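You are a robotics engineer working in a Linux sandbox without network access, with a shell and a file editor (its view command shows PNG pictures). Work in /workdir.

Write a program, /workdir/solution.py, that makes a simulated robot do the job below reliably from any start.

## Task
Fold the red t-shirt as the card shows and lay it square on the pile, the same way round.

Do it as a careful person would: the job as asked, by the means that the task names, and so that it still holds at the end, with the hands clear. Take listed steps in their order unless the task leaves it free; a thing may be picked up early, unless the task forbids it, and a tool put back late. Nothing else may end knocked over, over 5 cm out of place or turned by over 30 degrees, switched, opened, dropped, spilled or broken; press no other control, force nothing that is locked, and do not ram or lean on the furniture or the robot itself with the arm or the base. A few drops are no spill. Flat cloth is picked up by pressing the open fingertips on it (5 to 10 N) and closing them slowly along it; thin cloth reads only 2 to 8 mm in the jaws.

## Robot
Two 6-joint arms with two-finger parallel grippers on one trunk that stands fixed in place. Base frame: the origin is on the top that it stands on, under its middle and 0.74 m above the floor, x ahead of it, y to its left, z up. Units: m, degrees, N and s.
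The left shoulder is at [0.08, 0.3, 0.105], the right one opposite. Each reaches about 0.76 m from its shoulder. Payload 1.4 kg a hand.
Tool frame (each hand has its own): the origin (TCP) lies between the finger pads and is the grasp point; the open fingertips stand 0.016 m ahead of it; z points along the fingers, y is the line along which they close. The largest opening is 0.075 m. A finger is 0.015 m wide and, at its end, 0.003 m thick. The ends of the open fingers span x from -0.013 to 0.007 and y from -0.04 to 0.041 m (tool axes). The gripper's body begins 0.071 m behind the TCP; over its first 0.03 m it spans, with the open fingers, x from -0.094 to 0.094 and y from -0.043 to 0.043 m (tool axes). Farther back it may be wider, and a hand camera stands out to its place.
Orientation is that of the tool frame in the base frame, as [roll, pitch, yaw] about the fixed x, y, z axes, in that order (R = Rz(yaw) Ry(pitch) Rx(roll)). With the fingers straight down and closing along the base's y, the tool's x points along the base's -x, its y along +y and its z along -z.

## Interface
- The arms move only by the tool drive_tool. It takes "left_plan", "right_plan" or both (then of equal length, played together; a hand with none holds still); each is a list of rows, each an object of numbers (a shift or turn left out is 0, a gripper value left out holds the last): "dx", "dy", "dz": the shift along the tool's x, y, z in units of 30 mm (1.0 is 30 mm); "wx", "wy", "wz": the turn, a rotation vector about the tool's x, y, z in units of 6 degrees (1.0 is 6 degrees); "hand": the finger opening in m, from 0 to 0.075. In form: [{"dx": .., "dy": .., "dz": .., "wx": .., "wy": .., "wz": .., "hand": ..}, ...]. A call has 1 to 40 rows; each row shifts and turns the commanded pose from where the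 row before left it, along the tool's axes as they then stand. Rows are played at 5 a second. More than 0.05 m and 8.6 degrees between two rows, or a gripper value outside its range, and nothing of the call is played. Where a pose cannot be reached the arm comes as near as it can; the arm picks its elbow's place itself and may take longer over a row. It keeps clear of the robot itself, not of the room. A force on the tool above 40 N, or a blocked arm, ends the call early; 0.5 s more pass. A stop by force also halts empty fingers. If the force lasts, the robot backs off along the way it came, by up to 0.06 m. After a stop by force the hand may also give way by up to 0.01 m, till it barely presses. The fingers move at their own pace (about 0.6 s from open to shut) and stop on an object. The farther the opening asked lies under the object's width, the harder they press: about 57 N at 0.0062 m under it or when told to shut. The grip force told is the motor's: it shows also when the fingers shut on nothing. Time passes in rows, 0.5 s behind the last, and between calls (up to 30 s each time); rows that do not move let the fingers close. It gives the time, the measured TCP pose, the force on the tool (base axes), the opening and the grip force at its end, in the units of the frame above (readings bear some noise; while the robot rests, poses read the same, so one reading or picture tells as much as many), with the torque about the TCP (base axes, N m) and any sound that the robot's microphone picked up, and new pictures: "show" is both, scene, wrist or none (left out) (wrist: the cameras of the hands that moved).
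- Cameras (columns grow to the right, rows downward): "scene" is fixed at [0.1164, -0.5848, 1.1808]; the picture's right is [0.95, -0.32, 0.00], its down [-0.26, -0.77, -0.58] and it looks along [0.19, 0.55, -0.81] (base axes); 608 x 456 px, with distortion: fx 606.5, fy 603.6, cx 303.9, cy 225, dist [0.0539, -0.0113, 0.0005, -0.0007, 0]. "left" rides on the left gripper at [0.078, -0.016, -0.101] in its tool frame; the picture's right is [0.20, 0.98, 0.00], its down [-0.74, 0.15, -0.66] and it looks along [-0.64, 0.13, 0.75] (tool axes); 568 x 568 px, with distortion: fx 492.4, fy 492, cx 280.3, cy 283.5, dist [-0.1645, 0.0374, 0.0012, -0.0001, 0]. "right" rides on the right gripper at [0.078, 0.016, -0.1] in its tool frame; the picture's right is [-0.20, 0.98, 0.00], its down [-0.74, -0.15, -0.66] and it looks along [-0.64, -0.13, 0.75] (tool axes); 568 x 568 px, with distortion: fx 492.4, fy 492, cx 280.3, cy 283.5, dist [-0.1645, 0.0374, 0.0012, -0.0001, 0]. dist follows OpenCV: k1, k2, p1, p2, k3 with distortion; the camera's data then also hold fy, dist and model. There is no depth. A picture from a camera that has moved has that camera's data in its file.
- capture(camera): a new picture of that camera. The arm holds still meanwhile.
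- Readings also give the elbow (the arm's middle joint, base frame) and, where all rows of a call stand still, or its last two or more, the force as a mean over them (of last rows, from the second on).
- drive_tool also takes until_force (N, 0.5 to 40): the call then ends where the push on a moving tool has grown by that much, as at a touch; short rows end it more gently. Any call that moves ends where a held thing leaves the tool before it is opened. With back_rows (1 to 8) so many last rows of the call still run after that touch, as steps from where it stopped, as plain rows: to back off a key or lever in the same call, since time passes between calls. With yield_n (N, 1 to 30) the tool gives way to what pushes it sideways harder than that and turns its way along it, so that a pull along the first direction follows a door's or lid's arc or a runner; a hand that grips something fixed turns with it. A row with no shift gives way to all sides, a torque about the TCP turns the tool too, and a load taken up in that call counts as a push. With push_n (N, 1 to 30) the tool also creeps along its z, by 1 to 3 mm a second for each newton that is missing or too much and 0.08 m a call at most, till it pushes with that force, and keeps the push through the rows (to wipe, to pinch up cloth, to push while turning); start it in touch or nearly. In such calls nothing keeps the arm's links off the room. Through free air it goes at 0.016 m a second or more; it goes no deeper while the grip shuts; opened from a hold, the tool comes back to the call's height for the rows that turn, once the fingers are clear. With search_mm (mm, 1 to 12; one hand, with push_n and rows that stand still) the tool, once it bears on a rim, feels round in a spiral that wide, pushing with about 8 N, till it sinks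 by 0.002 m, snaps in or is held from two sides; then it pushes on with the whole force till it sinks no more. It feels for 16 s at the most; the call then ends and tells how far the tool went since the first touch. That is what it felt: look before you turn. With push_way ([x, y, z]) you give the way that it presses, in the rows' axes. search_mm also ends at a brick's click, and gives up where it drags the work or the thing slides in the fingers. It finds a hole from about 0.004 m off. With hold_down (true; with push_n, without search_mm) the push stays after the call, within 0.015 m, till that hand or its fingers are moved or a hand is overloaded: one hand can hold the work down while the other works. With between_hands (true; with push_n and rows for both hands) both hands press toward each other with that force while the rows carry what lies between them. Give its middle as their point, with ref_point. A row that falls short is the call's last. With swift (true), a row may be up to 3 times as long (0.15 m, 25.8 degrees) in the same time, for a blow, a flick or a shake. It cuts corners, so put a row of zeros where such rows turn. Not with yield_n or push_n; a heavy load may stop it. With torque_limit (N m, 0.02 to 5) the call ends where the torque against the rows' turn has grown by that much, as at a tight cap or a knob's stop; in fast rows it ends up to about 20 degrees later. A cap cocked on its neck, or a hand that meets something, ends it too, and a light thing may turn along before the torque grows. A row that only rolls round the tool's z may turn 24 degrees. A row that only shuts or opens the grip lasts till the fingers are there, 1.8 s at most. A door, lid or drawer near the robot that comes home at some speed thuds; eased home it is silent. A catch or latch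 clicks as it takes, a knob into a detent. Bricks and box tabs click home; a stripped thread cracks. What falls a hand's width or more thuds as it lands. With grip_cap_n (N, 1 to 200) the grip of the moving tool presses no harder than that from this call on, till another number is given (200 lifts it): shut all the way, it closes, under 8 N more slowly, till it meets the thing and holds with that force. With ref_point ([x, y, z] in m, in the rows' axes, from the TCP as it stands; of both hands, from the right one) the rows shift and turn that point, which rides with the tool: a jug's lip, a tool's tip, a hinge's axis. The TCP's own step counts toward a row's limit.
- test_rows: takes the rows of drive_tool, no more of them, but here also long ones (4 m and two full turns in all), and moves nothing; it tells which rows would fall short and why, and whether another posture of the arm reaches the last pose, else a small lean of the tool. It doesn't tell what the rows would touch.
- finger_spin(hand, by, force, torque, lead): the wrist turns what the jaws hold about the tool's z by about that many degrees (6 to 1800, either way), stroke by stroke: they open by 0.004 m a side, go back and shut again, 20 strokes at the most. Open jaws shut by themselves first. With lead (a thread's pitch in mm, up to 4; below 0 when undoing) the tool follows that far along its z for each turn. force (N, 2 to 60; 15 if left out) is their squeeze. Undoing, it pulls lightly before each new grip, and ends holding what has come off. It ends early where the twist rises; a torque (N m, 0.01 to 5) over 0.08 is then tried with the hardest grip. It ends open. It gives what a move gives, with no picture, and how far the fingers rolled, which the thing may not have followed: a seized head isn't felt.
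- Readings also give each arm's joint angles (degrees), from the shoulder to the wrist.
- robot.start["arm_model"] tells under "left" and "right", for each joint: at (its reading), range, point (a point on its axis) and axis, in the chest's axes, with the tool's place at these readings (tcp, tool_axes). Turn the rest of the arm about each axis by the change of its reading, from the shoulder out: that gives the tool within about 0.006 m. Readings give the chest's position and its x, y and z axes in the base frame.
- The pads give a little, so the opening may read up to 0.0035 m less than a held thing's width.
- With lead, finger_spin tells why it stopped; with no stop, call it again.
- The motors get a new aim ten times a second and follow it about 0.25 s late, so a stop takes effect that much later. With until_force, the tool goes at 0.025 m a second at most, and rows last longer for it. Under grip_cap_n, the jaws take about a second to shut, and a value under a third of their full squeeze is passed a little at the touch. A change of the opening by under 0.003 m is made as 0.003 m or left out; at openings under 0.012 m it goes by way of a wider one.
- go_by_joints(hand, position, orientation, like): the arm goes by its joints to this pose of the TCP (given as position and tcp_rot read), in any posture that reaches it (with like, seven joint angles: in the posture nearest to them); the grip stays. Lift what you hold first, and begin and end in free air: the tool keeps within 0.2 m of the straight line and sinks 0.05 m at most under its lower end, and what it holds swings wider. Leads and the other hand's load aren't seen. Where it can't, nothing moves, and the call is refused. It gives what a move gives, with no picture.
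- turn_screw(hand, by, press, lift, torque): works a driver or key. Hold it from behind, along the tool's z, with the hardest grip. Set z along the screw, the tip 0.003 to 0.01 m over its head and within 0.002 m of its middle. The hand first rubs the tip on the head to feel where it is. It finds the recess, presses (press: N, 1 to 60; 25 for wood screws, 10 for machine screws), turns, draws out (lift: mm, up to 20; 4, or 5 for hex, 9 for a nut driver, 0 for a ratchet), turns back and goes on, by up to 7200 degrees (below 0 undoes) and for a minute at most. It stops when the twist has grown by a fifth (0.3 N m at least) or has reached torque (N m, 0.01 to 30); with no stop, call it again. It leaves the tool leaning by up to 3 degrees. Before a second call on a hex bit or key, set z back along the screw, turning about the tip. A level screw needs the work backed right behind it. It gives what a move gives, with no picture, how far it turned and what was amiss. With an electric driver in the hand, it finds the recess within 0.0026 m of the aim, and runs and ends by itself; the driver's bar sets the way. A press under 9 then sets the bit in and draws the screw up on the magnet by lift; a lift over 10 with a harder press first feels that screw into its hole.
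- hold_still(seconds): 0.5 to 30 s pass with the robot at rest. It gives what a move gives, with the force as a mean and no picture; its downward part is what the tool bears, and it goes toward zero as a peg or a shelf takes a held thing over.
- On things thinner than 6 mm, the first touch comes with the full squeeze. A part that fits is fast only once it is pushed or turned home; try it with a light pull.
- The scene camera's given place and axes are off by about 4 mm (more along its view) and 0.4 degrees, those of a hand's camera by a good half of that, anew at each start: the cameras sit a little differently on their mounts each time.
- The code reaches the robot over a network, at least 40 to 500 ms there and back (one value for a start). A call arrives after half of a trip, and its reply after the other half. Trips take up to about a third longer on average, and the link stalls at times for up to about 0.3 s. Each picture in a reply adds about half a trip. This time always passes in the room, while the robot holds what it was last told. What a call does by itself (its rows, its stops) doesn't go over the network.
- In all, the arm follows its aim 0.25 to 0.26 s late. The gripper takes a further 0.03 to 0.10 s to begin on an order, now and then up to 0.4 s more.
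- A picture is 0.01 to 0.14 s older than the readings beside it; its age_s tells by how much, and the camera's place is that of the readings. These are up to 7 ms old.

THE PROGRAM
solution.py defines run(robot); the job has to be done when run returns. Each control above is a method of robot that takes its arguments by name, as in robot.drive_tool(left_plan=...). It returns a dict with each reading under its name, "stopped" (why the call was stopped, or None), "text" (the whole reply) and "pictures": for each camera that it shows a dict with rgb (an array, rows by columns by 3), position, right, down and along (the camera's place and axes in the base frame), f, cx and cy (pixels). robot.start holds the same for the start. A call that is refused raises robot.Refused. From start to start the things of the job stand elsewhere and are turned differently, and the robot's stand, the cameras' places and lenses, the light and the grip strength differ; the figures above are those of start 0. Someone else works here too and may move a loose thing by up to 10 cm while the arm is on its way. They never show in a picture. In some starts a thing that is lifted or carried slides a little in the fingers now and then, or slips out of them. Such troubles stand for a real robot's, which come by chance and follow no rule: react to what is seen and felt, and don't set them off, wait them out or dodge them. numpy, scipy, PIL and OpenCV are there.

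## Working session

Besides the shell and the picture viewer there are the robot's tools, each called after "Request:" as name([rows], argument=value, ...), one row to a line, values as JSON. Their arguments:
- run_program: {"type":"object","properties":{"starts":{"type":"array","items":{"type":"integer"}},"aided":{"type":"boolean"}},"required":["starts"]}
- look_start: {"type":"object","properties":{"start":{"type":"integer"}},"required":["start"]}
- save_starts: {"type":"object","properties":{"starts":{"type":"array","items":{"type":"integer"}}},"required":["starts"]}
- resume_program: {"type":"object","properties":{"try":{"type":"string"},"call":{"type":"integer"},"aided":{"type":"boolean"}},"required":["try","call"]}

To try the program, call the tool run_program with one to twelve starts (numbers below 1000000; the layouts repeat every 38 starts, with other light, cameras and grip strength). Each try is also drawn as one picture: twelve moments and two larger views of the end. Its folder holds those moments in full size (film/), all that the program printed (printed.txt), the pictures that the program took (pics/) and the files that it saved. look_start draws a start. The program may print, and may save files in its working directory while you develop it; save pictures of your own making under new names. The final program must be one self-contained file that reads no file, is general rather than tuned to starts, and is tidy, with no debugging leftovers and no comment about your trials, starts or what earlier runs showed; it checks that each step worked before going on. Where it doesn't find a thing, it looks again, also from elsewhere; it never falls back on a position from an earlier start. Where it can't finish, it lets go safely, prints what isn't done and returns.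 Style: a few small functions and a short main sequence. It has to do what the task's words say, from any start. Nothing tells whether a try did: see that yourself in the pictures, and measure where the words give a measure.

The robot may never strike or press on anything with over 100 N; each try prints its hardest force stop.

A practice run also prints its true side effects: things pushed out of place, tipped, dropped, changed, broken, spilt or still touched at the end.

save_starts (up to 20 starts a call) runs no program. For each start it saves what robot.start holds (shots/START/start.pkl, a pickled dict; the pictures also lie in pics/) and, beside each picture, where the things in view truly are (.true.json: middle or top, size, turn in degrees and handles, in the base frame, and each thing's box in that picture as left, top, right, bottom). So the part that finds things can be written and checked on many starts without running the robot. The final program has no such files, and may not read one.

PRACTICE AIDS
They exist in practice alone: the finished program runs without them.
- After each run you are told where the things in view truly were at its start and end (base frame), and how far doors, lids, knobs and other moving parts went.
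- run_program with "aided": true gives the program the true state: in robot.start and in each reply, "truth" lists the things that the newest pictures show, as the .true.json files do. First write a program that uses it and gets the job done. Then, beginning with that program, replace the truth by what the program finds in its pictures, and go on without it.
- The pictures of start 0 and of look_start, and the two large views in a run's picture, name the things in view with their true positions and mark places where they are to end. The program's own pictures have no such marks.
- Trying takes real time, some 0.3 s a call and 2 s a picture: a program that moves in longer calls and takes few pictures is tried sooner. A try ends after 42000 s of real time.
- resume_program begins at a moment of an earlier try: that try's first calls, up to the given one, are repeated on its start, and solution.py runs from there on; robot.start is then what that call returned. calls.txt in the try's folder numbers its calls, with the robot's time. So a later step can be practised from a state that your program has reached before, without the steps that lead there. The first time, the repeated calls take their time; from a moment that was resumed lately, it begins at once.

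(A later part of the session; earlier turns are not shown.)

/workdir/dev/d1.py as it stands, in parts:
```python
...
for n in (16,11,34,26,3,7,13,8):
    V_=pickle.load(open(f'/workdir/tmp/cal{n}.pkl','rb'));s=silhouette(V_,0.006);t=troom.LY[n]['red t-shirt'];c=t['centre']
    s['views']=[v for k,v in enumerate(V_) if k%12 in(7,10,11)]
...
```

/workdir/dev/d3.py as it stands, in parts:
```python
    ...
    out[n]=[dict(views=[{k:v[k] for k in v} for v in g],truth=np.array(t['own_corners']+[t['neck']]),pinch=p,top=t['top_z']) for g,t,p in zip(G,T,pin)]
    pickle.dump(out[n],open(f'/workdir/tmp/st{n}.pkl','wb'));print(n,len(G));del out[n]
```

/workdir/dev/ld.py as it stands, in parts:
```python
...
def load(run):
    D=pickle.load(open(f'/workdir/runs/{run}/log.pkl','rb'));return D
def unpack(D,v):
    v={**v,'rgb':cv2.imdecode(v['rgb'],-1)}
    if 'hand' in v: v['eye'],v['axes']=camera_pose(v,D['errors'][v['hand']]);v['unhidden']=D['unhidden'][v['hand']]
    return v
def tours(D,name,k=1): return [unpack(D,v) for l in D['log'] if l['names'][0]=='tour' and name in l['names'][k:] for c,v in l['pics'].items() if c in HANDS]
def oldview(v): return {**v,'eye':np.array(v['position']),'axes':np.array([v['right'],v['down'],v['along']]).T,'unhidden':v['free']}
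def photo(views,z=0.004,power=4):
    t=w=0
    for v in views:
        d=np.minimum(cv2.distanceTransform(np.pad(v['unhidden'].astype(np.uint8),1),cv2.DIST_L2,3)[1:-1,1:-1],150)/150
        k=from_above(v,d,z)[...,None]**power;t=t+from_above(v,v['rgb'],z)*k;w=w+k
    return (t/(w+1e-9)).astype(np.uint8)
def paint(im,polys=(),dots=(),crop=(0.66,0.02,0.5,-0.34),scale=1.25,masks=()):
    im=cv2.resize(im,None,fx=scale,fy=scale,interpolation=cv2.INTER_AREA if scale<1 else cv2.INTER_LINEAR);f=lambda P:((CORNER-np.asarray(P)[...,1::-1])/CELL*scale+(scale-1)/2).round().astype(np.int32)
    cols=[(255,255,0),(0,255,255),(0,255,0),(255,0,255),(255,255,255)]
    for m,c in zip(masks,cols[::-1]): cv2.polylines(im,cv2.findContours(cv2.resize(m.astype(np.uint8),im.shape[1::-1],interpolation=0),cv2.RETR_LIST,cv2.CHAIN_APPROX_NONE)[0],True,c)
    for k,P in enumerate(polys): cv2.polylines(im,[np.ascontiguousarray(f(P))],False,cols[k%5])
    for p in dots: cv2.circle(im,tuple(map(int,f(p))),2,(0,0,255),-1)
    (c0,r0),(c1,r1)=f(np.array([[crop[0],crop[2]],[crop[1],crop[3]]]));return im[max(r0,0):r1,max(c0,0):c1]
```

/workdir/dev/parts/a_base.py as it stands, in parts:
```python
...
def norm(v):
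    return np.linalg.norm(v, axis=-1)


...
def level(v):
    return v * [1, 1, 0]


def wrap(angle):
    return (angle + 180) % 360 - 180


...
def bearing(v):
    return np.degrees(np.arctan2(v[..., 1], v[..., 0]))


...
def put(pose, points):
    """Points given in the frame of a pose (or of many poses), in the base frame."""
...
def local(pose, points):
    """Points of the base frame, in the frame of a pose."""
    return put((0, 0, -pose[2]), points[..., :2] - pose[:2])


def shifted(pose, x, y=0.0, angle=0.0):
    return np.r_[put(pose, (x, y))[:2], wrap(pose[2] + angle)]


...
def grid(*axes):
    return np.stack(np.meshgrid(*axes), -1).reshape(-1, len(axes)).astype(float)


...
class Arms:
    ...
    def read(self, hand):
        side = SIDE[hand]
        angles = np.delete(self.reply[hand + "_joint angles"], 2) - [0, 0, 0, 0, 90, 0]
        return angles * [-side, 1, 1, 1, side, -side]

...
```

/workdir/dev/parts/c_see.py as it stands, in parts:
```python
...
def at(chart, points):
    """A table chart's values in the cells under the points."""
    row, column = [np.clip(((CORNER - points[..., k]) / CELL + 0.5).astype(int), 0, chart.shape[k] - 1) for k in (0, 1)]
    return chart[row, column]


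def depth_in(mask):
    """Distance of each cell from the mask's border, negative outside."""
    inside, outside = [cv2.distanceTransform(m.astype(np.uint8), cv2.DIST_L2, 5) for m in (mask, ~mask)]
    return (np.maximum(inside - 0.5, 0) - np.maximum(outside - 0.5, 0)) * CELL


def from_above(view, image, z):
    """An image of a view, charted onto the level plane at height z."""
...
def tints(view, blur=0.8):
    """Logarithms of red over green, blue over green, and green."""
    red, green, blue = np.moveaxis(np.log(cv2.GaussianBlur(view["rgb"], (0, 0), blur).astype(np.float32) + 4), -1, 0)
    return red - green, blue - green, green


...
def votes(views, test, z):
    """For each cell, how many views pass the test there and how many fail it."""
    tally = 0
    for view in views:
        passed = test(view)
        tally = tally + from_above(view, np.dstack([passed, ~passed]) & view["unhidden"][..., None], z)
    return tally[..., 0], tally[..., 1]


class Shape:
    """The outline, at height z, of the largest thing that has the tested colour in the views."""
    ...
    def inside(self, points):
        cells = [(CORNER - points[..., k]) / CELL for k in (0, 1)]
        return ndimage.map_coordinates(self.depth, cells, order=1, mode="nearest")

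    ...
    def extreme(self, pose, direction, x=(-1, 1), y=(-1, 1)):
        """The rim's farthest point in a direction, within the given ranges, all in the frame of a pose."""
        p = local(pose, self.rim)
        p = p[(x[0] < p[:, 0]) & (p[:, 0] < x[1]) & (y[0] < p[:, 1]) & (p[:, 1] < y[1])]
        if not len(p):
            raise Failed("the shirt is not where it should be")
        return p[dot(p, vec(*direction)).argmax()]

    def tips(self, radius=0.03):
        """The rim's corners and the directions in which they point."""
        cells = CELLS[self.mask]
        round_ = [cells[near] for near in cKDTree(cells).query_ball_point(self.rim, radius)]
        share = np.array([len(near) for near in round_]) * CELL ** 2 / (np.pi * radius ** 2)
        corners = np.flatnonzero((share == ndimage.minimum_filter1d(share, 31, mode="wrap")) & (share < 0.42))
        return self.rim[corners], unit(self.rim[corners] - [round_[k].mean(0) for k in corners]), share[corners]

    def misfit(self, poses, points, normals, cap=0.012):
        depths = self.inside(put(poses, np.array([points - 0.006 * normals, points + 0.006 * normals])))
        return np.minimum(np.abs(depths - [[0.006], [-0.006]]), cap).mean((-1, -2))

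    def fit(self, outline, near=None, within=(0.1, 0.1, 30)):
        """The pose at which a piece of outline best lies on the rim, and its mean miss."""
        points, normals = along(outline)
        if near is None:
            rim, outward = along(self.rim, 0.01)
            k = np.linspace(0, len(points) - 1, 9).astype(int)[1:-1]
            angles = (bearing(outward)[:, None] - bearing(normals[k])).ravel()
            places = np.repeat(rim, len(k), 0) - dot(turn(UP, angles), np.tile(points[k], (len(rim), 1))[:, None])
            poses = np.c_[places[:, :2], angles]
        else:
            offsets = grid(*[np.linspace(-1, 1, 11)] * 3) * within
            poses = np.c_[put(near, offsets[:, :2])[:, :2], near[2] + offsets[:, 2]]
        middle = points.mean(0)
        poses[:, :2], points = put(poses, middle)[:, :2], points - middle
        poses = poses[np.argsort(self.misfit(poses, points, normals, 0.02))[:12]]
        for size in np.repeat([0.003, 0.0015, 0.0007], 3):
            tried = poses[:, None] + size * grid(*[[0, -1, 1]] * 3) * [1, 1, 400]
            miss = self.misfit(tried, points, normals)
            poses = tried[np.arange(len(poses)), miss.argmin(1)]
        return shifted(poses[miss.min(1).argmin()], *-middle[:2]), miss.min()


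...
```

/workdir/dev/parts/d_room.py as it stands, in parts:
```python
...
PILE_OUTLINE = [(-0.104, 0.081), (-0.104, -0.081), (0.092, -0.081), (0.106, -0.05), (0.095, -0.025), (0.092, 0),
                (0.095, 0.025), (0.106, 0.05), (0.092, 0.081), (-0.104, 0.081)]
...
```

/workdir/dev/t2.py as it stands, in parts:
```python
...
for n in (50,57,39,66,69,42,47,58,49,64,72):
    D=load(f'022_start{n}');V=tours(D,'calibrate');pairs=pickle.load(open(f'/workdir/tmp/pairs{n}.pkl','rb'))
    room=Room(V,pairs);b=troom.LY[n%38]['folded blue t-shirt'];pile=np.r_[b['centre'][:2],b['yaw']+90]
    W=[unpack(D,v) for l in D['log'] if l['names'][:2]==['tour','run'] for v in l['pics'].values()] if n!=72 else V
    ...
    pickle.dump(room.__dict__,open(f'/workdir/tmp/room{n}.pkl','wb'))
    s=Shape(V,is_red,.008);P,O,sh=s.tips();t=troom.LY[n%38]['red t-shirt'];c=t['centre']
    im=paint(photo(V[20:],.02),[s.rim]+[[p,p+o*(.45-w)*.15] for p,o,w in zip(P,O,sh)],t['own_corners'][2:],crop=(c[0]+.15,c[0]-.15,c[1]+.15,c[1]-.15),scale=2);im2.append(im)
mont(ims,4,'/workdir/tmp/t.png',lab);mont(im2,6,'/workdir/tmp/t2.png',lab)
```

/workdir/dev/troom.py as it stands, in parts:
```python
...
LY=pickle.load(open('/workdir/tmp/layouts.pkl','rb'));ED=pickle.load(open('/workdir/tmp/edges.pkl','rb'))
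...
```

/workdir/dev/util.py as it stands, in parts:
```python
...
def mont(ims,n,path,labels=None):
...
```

View /workdir/tmp/t.png

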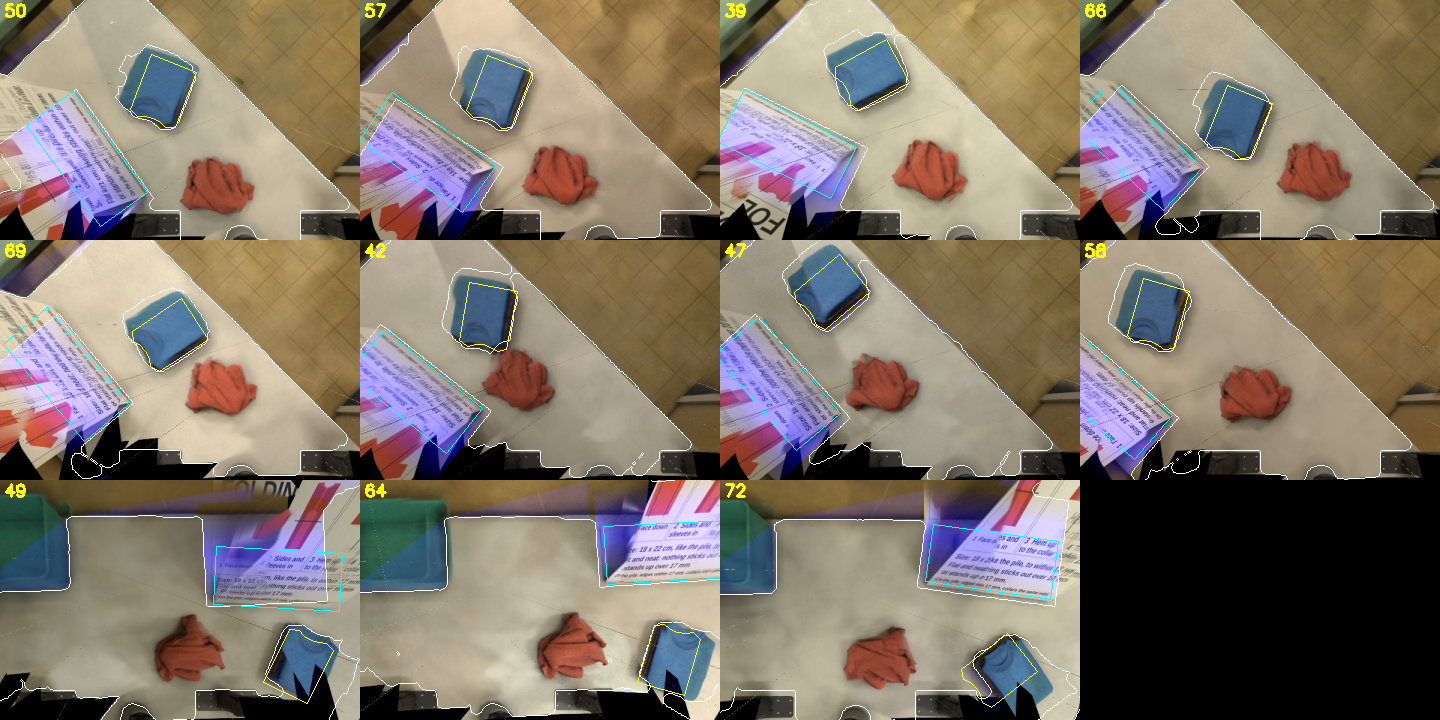

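View /workdir/tmp/t2.png

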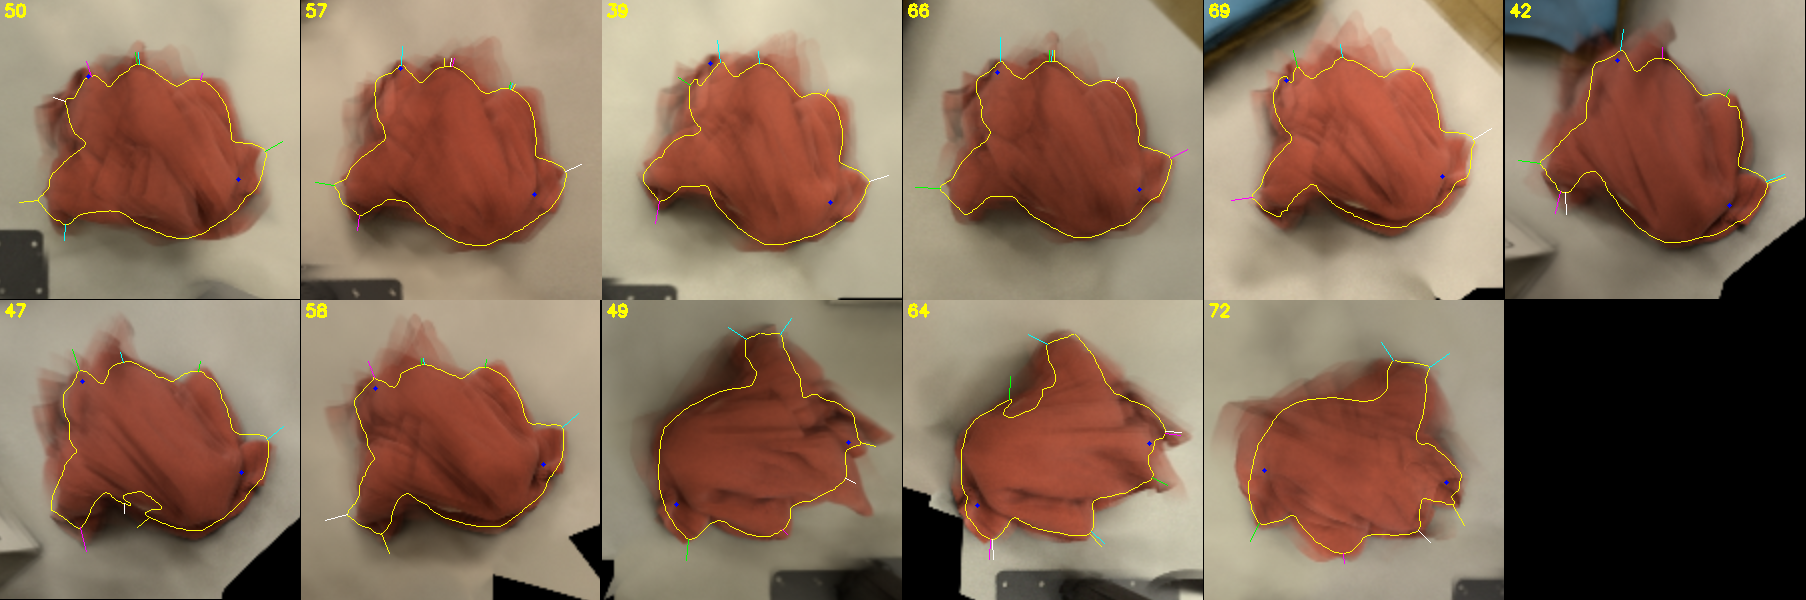

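```bash
cd /workdir/dev; python3 - <<'E'
p='parts/c_see.py';s=open(p).read()
s=s.replace('''    def misfit(self, poses, points, normals, cap=0.012):
        depths = self.inside(put(poses, np.array([points - 0.006 * normals, points + 0.006 * normals])))
        return np.minimum(np.abs(depths - [[0.006], [-0.006]]), cap).mean((-1, -2))''','''    def misfit(self, poses, points, normals, scale=0.007):
        """From 0 where the outline lies on the rim to 1 where all of it is far off."""
        depths = self.inside(put(poses, np.array([points - 0.006 * normals, points + 0.006 * normals])))
        misses = (depths - [[0.006], [-0.006]]) ** 2
        return (misses / (misses + scale ** 2)).mean((-1, -2))''').replace('normals, 0.02))[:12]','normals, 0.012))[:12]').replace('and its mean miss.','and its misfit.')
open(p,'w').write(s)
E
cat > t3.py <<'E'
from ld import *
def lines(W,z):
    t=w=0
    for v in W:
        m=from_above(v,np.dstack([np.abs(tints(v,2)[2]-tints(v,7)[2]),np.ones(v['unhidden'].shape)])*v['unhidden'][...,None],z);t=t+m[...,0];w=w+m[...,1]
    return t/(w+1e-6)
for n in (50,57,39,66,69,42,47,58,49,64,72,16,11,34,26,3,7,13,8):
    if n>38: D=load(f'022_start{n}');V=tours(D,'calibrate')
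    else: V=[oldview(v) for v in pickle.load(open(f'/workdir/tmp/cal{n}.pkl','rb'))]
    s=Shape(V,is_red,.008,.1);P,O,sh=s.tips();t=troom.LY[n%38]['red t-shirt'];K=np.array(t['own_corners'][2:]+[t['neck']])
    tail=-at(depth_in(s.depth>.035),P)-.035;d=norm(level(P[:,None]-K));o=''
    for k,name in enumerate('LRN'):
        o+=' '+name+' '+','.join('%d/%d'%(a*1e3,b*100) for a,b in zip(tail[d[:,k]<.045],sh[d[:,k]<.045]))
    o+=' other '+','.join('%d/%d'%(a*1e3,b*100) for a,b in zip(tail[d.min(1)>.045],sh[d.min(1)>.045]))
    print(n,o,end='')
    if n>38 and n!=72:
        b=troom.LY[n%38]['folded blue t-shirt'];pile=np.r_[b['centre'][:2],b['yaw']+90];W=[unpack(D,v) for l in D['log'] if l['names'][:2]==['tour','run'] for v in l['pics'].values()]
        g,c=Shape(W,is_blue,.035).fit(PILE_OUTLINE);M=lines(W,.042);Z=grid(np.arange(.04,.08,.002),np.arange(-.045,.045,.002))
        print('  | pile',(local(pile,g)[:2]*1e3).round(),wrap(g[2]-pile[2]).round(1),round(c,2),(at(M,put(g,Z)).mean()/at(M,put(g,-Z)).mean()).round(1),end='')
    print()
E
python3 t3.py
```

```text
50  L 19/27 R 15/33 N 25/33 other 3/40,6/38,5/38  | pile [8. 2.] 1.7 0.18 4.0
57  L 18/31,4/39 R 15/31 N 35/32,29/34,30/34 other 4/39  | pile [10. -0.] 2.4 0.2 4.1
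39  L 19/32 R  N 39/31,34/30 other 16/32,3/39,3/39  | pile [-2.  8.] 1.4 0.2 3.8
66  L 19/30 R  N 38/28,39/28 other 15/31,2/41,1/41,5/38  | pile [2. 4.] 0.8 0.13 4.1
69  L 16/31 R  N 46/30,41/31 other 5/37,16/31,17/31,5/38,7/38  | pile [-3. -1.] 0.2 0.24 3.5
42  L 12/33,13/33,3/40 R 17/32 N 32/31,33/30 other 5/39,1/40  | pile [5. 2.] 1.4 0.19 4.0
47  L 11/32,5/37 R 17/31 N 38/29 other 6/39  | pile [5. 4.] 1.8 0.17 3.6
58  L 4/39,17/32,17/32 R 16/31,16/31 N 41/30,43/29 other 6/40  | pile [8. 2.] 2.1 0.21 4.1
49  L 12/37 R 14/32 N 40/31,40/32 other 11/31,11/31,21/25  | pile [-3. -4.] -0.8 0.35 2.9
64  L 7/35,10/35 R 19/31 N 35/30 other 9/35,9/35,8/35  | pile [0. 6.] 1.5 0.15 3.1
72  L 21/32 R  N 37/31,35/31,41/30 other 13/32,5/38,11/32
16  L 3/39,14/33 R 15/32 N 50/29,47/29,47/29 other 3/39,5/39
11  L 13/26,10/35 R 18/31,18/31 N 34/31 other 3/38,3/38
34  L 22/32 R  N 39/29,45/28 other 13/33,7/37,3/39
26  L 11/31,10/35,10/35 R 19/31 N 26/33 other 10/32
3  L 16/31 R  N 46/29,44/31 other 5/36,15/33,6/39,6/39
7  L 16/31,8/36 R 17/31 N 43/30,42/30 other 1/39
13  L 16/33 R  N 37/34,37/34,36/30 other 19/31,6/39,5/39,3/39
8  L 18/33,5/38 R 15/33 N 42/29 other 2/39
```

```bash
cd /workdir/dev; cat > parts/f_shirt.py <<'E'
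# ------------------------------------------------------------------------------------------- the shirt's shapes

# Length, half the body's width, half the folded width, and how much cloth a pinch at an edge takes.
LENGTH, BODY, STRIP, BITE = 0.44, 0.155, 0.09, 0.022
NECK = np.array([(-0.04, -0.135), (-0.012, -0.07), (0, -0.056), (-0.013, -0.035), (-0.016, 0),
                 (-0.013, 0.035), (0, 0.056), (-0.012, 0.07), (-0.04, 0.135)])
HALF_FOLDED = np.array([(-0.185, -0.145), (-0.192, -0.185), (-0.11, -0.23), (-0.044, -0.135), (0, -0.056), (-0.016, 0),
                        (0, 0.056), (-0.017, STRIP), (-LENGTH, STRIP), (-LENGTH, -0.14), (-0.185, -0.145)])


def sided(outline, side):
    """An outline of a shirt whose left side (1) is folded in, for either side."""
    return (np.array(outline) * [1, side])[::side]


def end_of(depth, half_width):
    """The outline of a square end at the origin, with its two sides."""
    return [(depth, half_width), (0, half_width), (0, -half_width), (depth, -half_width)]


def flat_frames(shirt, near):
    """Poses of the hem and of the collar of a shirt that lies spread out, with a pleat at most."""
    hem, miss = shirt.fit(end_of(0.17, BODY), near, (0.06, 0.06, 20))
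    length = shirt.extreme(hem, (1, 0), y=(-0.08, 0.08))[0]
    collar, neck_miss = shirt.fit(NECK, shifted(hem, length), (0.012, 0.015, 8))
    return hem, collar, miss, neck_miss, length


def half_frames(shirt, side):
    """A half-folded shirt's pose, going by its folded edge, and the pose of its collar."""
    pose, miss = shirt.fit(sided(HALF_FOLDED, side))
    pose = shirt.fit(sided([(-0.04, STRIP), (-LENGTH, STRIP), (-LENGTH, 0)], side), pose, (0.02, 0.02, 5))[0]
    top = shirt.extreme(pose, (1, 0), y=(-0.08, 0.08))[0]
    collar, neck_miss = shirt.fit(sided(NECK[:-2], side), shifted(pose, top), (0.012, 0.03, 12))
    return pose, collar, miss, neck_miss


E
cat > t5.py <<'E'
from ld import *
ims=[];lab=[];mode=sys.argv[1]
for n in (18,16,34,26,3,7,13,21,17,8,15):
    S=pickle.load(open(f'/workdir/tmp/st{n}.pkl','rb'));front=n in(11,26,34);crop=(0.58,0.04,0.36,-0.36) if front else (0.58,0.04,0.46,-0.26)
    for k,st in enumerate(S):
        V=[oldview(v) for v in st['views']];T=st['truth']*[1,1,0];i=k-(n==34)
        if mode=='hem' and (k<3 if n==13 else i<=0):
            s=Shape(V,is_red,.004,.1);g,c=s.fit(end_of(.11,BODY));P,O,_=s.tips();print(n,k,round(c,2),(local(g,T[:2].mean(0))[:2]*1e3).round());polys=[put(g,end_of(.11,BODY))]+[[p,p+.03*o] for p,o in zip(P,O)]
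        elif mode=='flat' and i==1 and n!=13:
            s=Shape(V,is_red,.004,.1);m=T[:2].mean(0);hem,col,c,c2,L=flat_frames(s,np.r_[m[:2]+.02,bearing(T[4]-m)+5]);polys=[put(hem,end_of(.17,BODY)),put(col,NECK)]
            print(n,k,'miss %.2f %.2f len %.3f holes %d'%(c,c2,L,s.holes.sum()),'axis',(local(hem,T[4])[1]*1e3).round(),'neck',(local(col,T[4])[:2]*1e3).round(),wrap(col[2]-hem[2]).round())
        elif mode=='half' and n not in(13,34) and 2<=k<len(S)-2:
            s=Shape(V,is_red,.004,.1);side=-1 if front else 1;g,col,c,c2=half_frames(s,side);polys=[put(g,sided(HALF_FOLDED,side)),put(col,sided(NECK[:-2],side))]
            pv=S[k-1]['truth']*[1,1,0];p=min(st['pinch'],key=lambda p:norm(p-pv[4]));h=max(st['pinch'],key=lambda p:norm(p-pv[4]));ax=np.r_[pv[4,:2],bearing(p-h)]
            print(n,k,'miss %.2f %.2f'%(c,c2),'pinched at',(local(ax,p)[:2]*1e3).round(),'neck from fold',(local(g,T[4])[:2]*[1,-side]*1e3+[0,90]).round(),'neck fit',(local(col,T[4])[:2]*1e3).round(),wrap(col[2]-g[2]).round(),'hem pinch from side',round(min(norm(level(pv[:2]-h)))*1e3),'hem width',(90-side*1e3*s.extreme(g,(0,-side),x=(-.42,-.38))[1]).round())
        else: continue
        ims.append(paint(photo(V),polys,T,crop=crop,scale=1.0));lab.append('%d %d'%(n,k))
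mont(ims,5,'/workdir/tmp/t.png',lab)
E
python3 t5.py hem; cp ../tmp/t.png ../tmp/t2.png; python3 t5.py flat; python3 t5.py half
```

```text
18 0 0.09 [15. 12.]
16 0 0.17 [7. 8.]
34 0 0.34 [111. -71.]
34 1 0.08 [ 0. -5.]
26 0 0.1 [ 9. -1.]
3 0 0.02 [1. 5.]
7 0 0.09 [-1.  8.]
13 0 0.25 [149. 110.]
13 1 0.17 [100.  91.]
13 2 0.18 [95. 85.]
21 0 0.09 [-1.  4.]
17 0 0.18 [-9. 22.]
8 0 0.12 [-4.  9.]
15 0 0.07 [5. 8.]
18 1 miss 0.07 0.19 len 0.434 holes 0 axis 3.0 neck [-12.  19.] -5.0
16 1 miss 0.15 0.32 len 0.399 holes 0 axis 39.0 neck [19. 17.] 1.0
34 2 miss 0.70 0.71 len 0.282 holes 0 axis -89.0 neck [ -99. -103.] -14.0
26 1 miss 0.27 0.34 len 0.421 holes 847 axis 2.0 neck [-31. -11.] -4.0
3 1 miss 0.07 0.22 len 0.419 holes 0 axis 8.0 neck [ -8. -25.] 11.0
7 1 miss 0.11 0.33 len 0.428 holes 0 axis -9.0 neck [ 0. 17.] -6.0
21 1 miss 0.15 0.26 len 0.424 holes 0 axis 6.0 neck [ 3. 25.] -4.0
17 1 miss 0.12 0.25 len 0.399 holes 0 axis -0.0 neck [2. 8.] -4.0
8 1 miss 0.10 0.40 len 0.415 holes 0 axis 4.0 neck [12. -9.] -1.0
15 1 miss 0.23 0.34 len 0.402 holes 0 axis 23.0 neck [ 6. 39.] -6.0
18 2 miss 0.28 0.12 pinched at [ -39. -105.] neck from fold [-22.  97.] neck fit [-13.  -5.] -6.0 hem pinch from side 57 hem width 225.0
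18 3 miss 0.20 0.07 pinched at [-37. -84.] neck from fold [-17.  77.] neck fit [-11. -12.] 2.0 hem pinch from side 51 hem width 233.0
16 2 miss 0.66 0.16 pinched at [ -45. -210.] neck from fold [-51. 204.] neck fit [ -14. -107.] 1.0 hem pinch from side 77 hem width 244.0
16 3 miss 0.59 0.17 pinched at [-23.  22.] neck from fold [-5. 62.] neck fit [-2. 33.] -13.0 hem pinch from side 31 hem width 222.0
26 2 miss 0.32 0.10 pinched at [  5. 102.] neck from fold [-30. 103.] neck fit [-12.   7.] 7.0 hem pinch from side 69 hem width 226.0
3 2 miss 0.43 0.18 pinched at [-18. -64.] neck from fold [-8. 36.] neck fit [-15.  88.] -9.0 hem pinch from side 58 hem width 220.0
3 3 miss 0.52 0.07 pinched at [ -20. -171.] neck from fold [-42. 131.] neck fit [-14. -13.] -12.0 hem pinch from side 60 hem width 286.0
7 2 miss 0.42 0.11 pinched at [ -52. -176.] neck from fold [-21. 154.] neck fit [ -19. -104.] 6.0 hem pinch from side 67 hem width 233.0
7 3 miss 0.51 0.20 pinched at [-27.  16.] neck from fold [-5. 65.] neck fit [-7. 58.] -14.0 hem pinch from side 47 hem width 221.0
21 2 miss 0.37 0.20 pinched at [-40. -65.] neck from fold [-12.  61.] neck fit [-13.  -7.] -5.0 hem pinch from side 63 hem width 216.0
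21 3 miss 0.41 0.12 pinched at [-42. -77.] neck from fold [-19.  89.] neck fit [-12. -13.] -10.0 hem pinch from side 51 hem width 209.0
17 2 miss 0.56 0.15 pinched at [-40. -87.] neck from fold [-74.  63.] neck fit [-20. -12.] 7.0 hem pinch from side 76 hem width 190.0
17 3 miss 0.69 0.50 pinched at [  24. -171.] neck from fold [-435.   -6.] neck fit [-342.  143.] 1.0 hem pinch from side 27 hem width 148.0
8 2 miss 0.54 0.18 pinched at [-29.  20.] neck from fold [ 5. 34.] neck fit [-16.  45.] -5.0 hem pinch from side 75 hem width 162.0
8 3 miss 0.61 0.71 pinched at [ -20. -129.] neck from fold [-97. 157.] neck fit [ -66. -137.] -18.0 hem pinch from side 9 hem width 105.0
15 2 miss 0.54 0.18 pinched at [ -47. -204.] neck from fold [-49. 194.] neck fit [ -25. -104.] 2.0 hem pinch from side 52 hem width 230.0
15 3 miss 0.63 0.29 pinched at [-4. 50.] neck from fold [-61. 155.] neck fit [-21. -23.] -16.0 hem pinch from side 34 hem width 183.0
```

View /workdir/tmp/t.png

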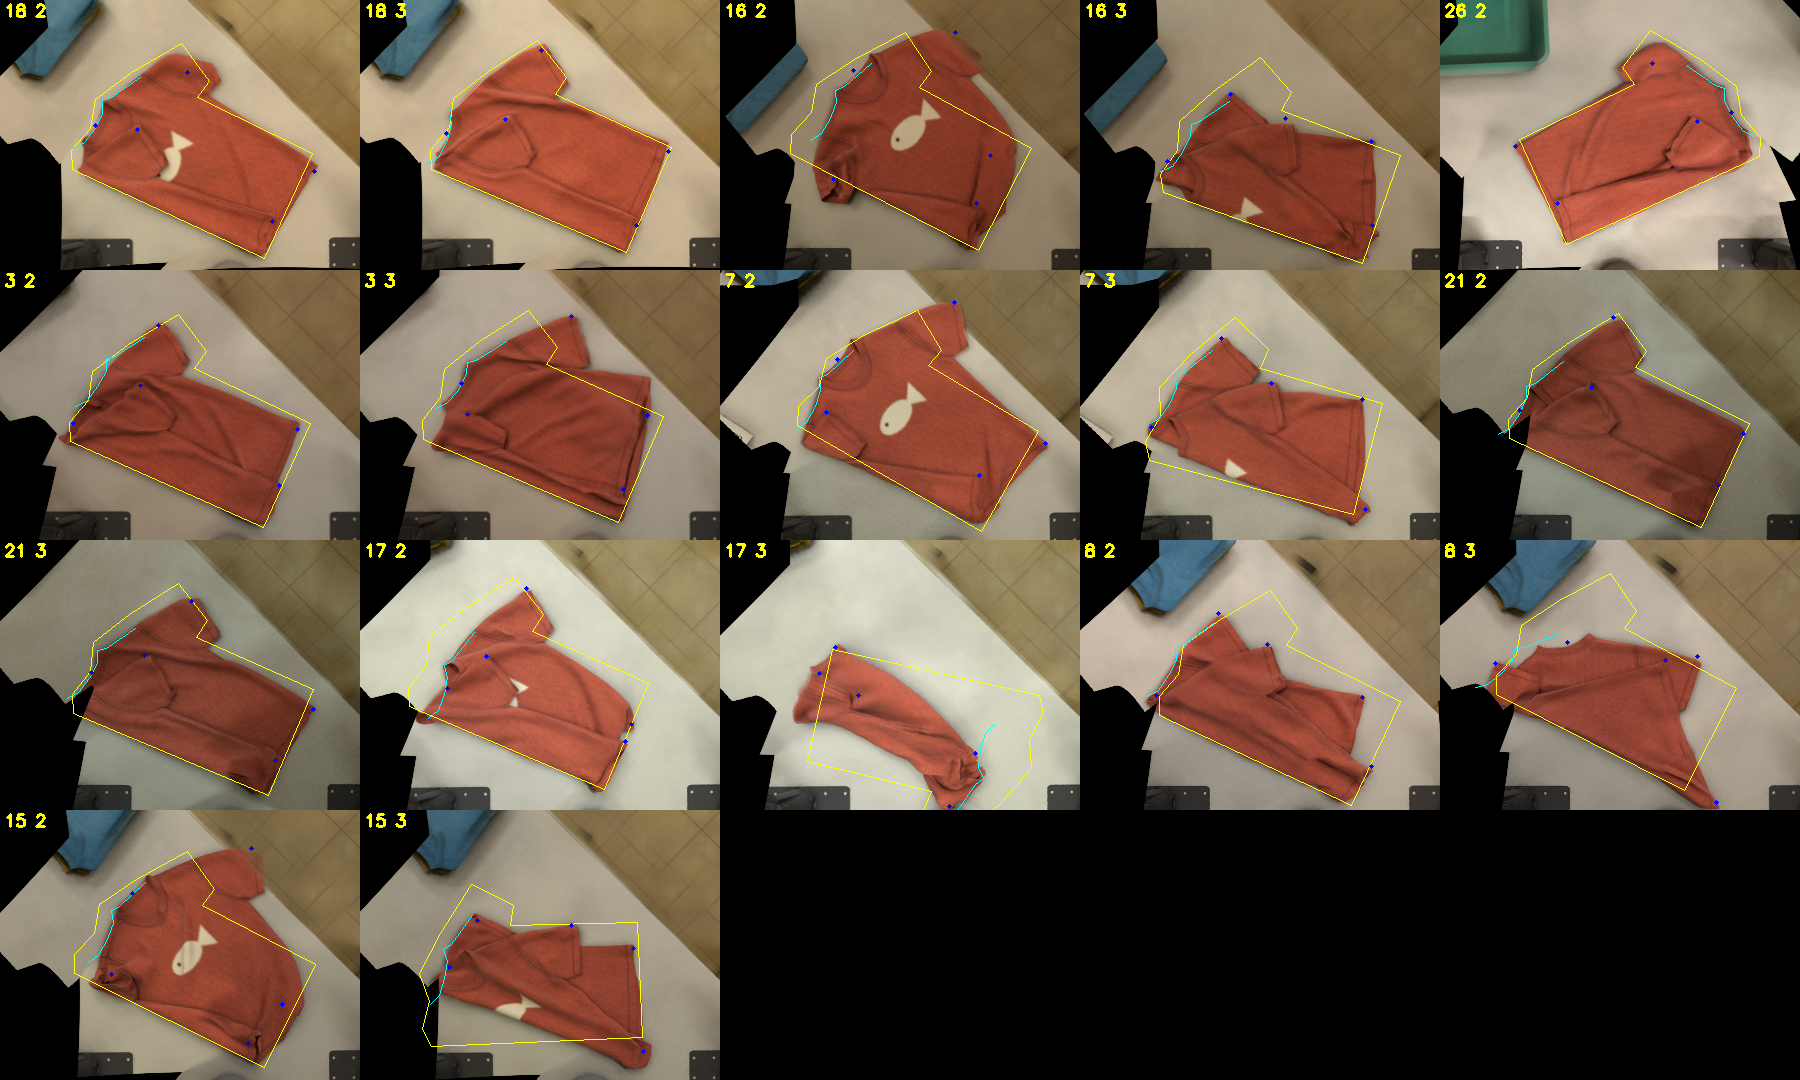

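```bash
cd /workdir/dev; cat > t6.py <<'E'
from ld import *
ims=[];lab=[]
for n in (18,16,26,3,7,21,17,8,15):
    st=pickle.load(open(f'/workdir/tmp/st{n}.pkl','rb'))[1];V=[oldview(v) for v in st['views']];T=st['truth']*[1,1,0]
    s=Shape(V,is_red,.004,.1);m=T[:2].mean(0);hem,col,c,c2,L=flat_frames(s,np.r_[m[:2]+.02,bearing(T[4]-m)+5]);c=T[4]
    im=paint(photo(V,.004,12),[s.rim,put(col,NECK),put(hem,[(0,0),(.5,0)])],T,crop=(c[0]+.06,c[0]-.2,c[1]+.17,c[1]-.2),scale=3.2);ims.append(np.clip(im*1.3,0,255).astype(np.uint8));lab.append(n)
mont(ims,3,'/workdir/tmp/t.png',lab)
E
python3 t6.py
```

```text
(no output)
```

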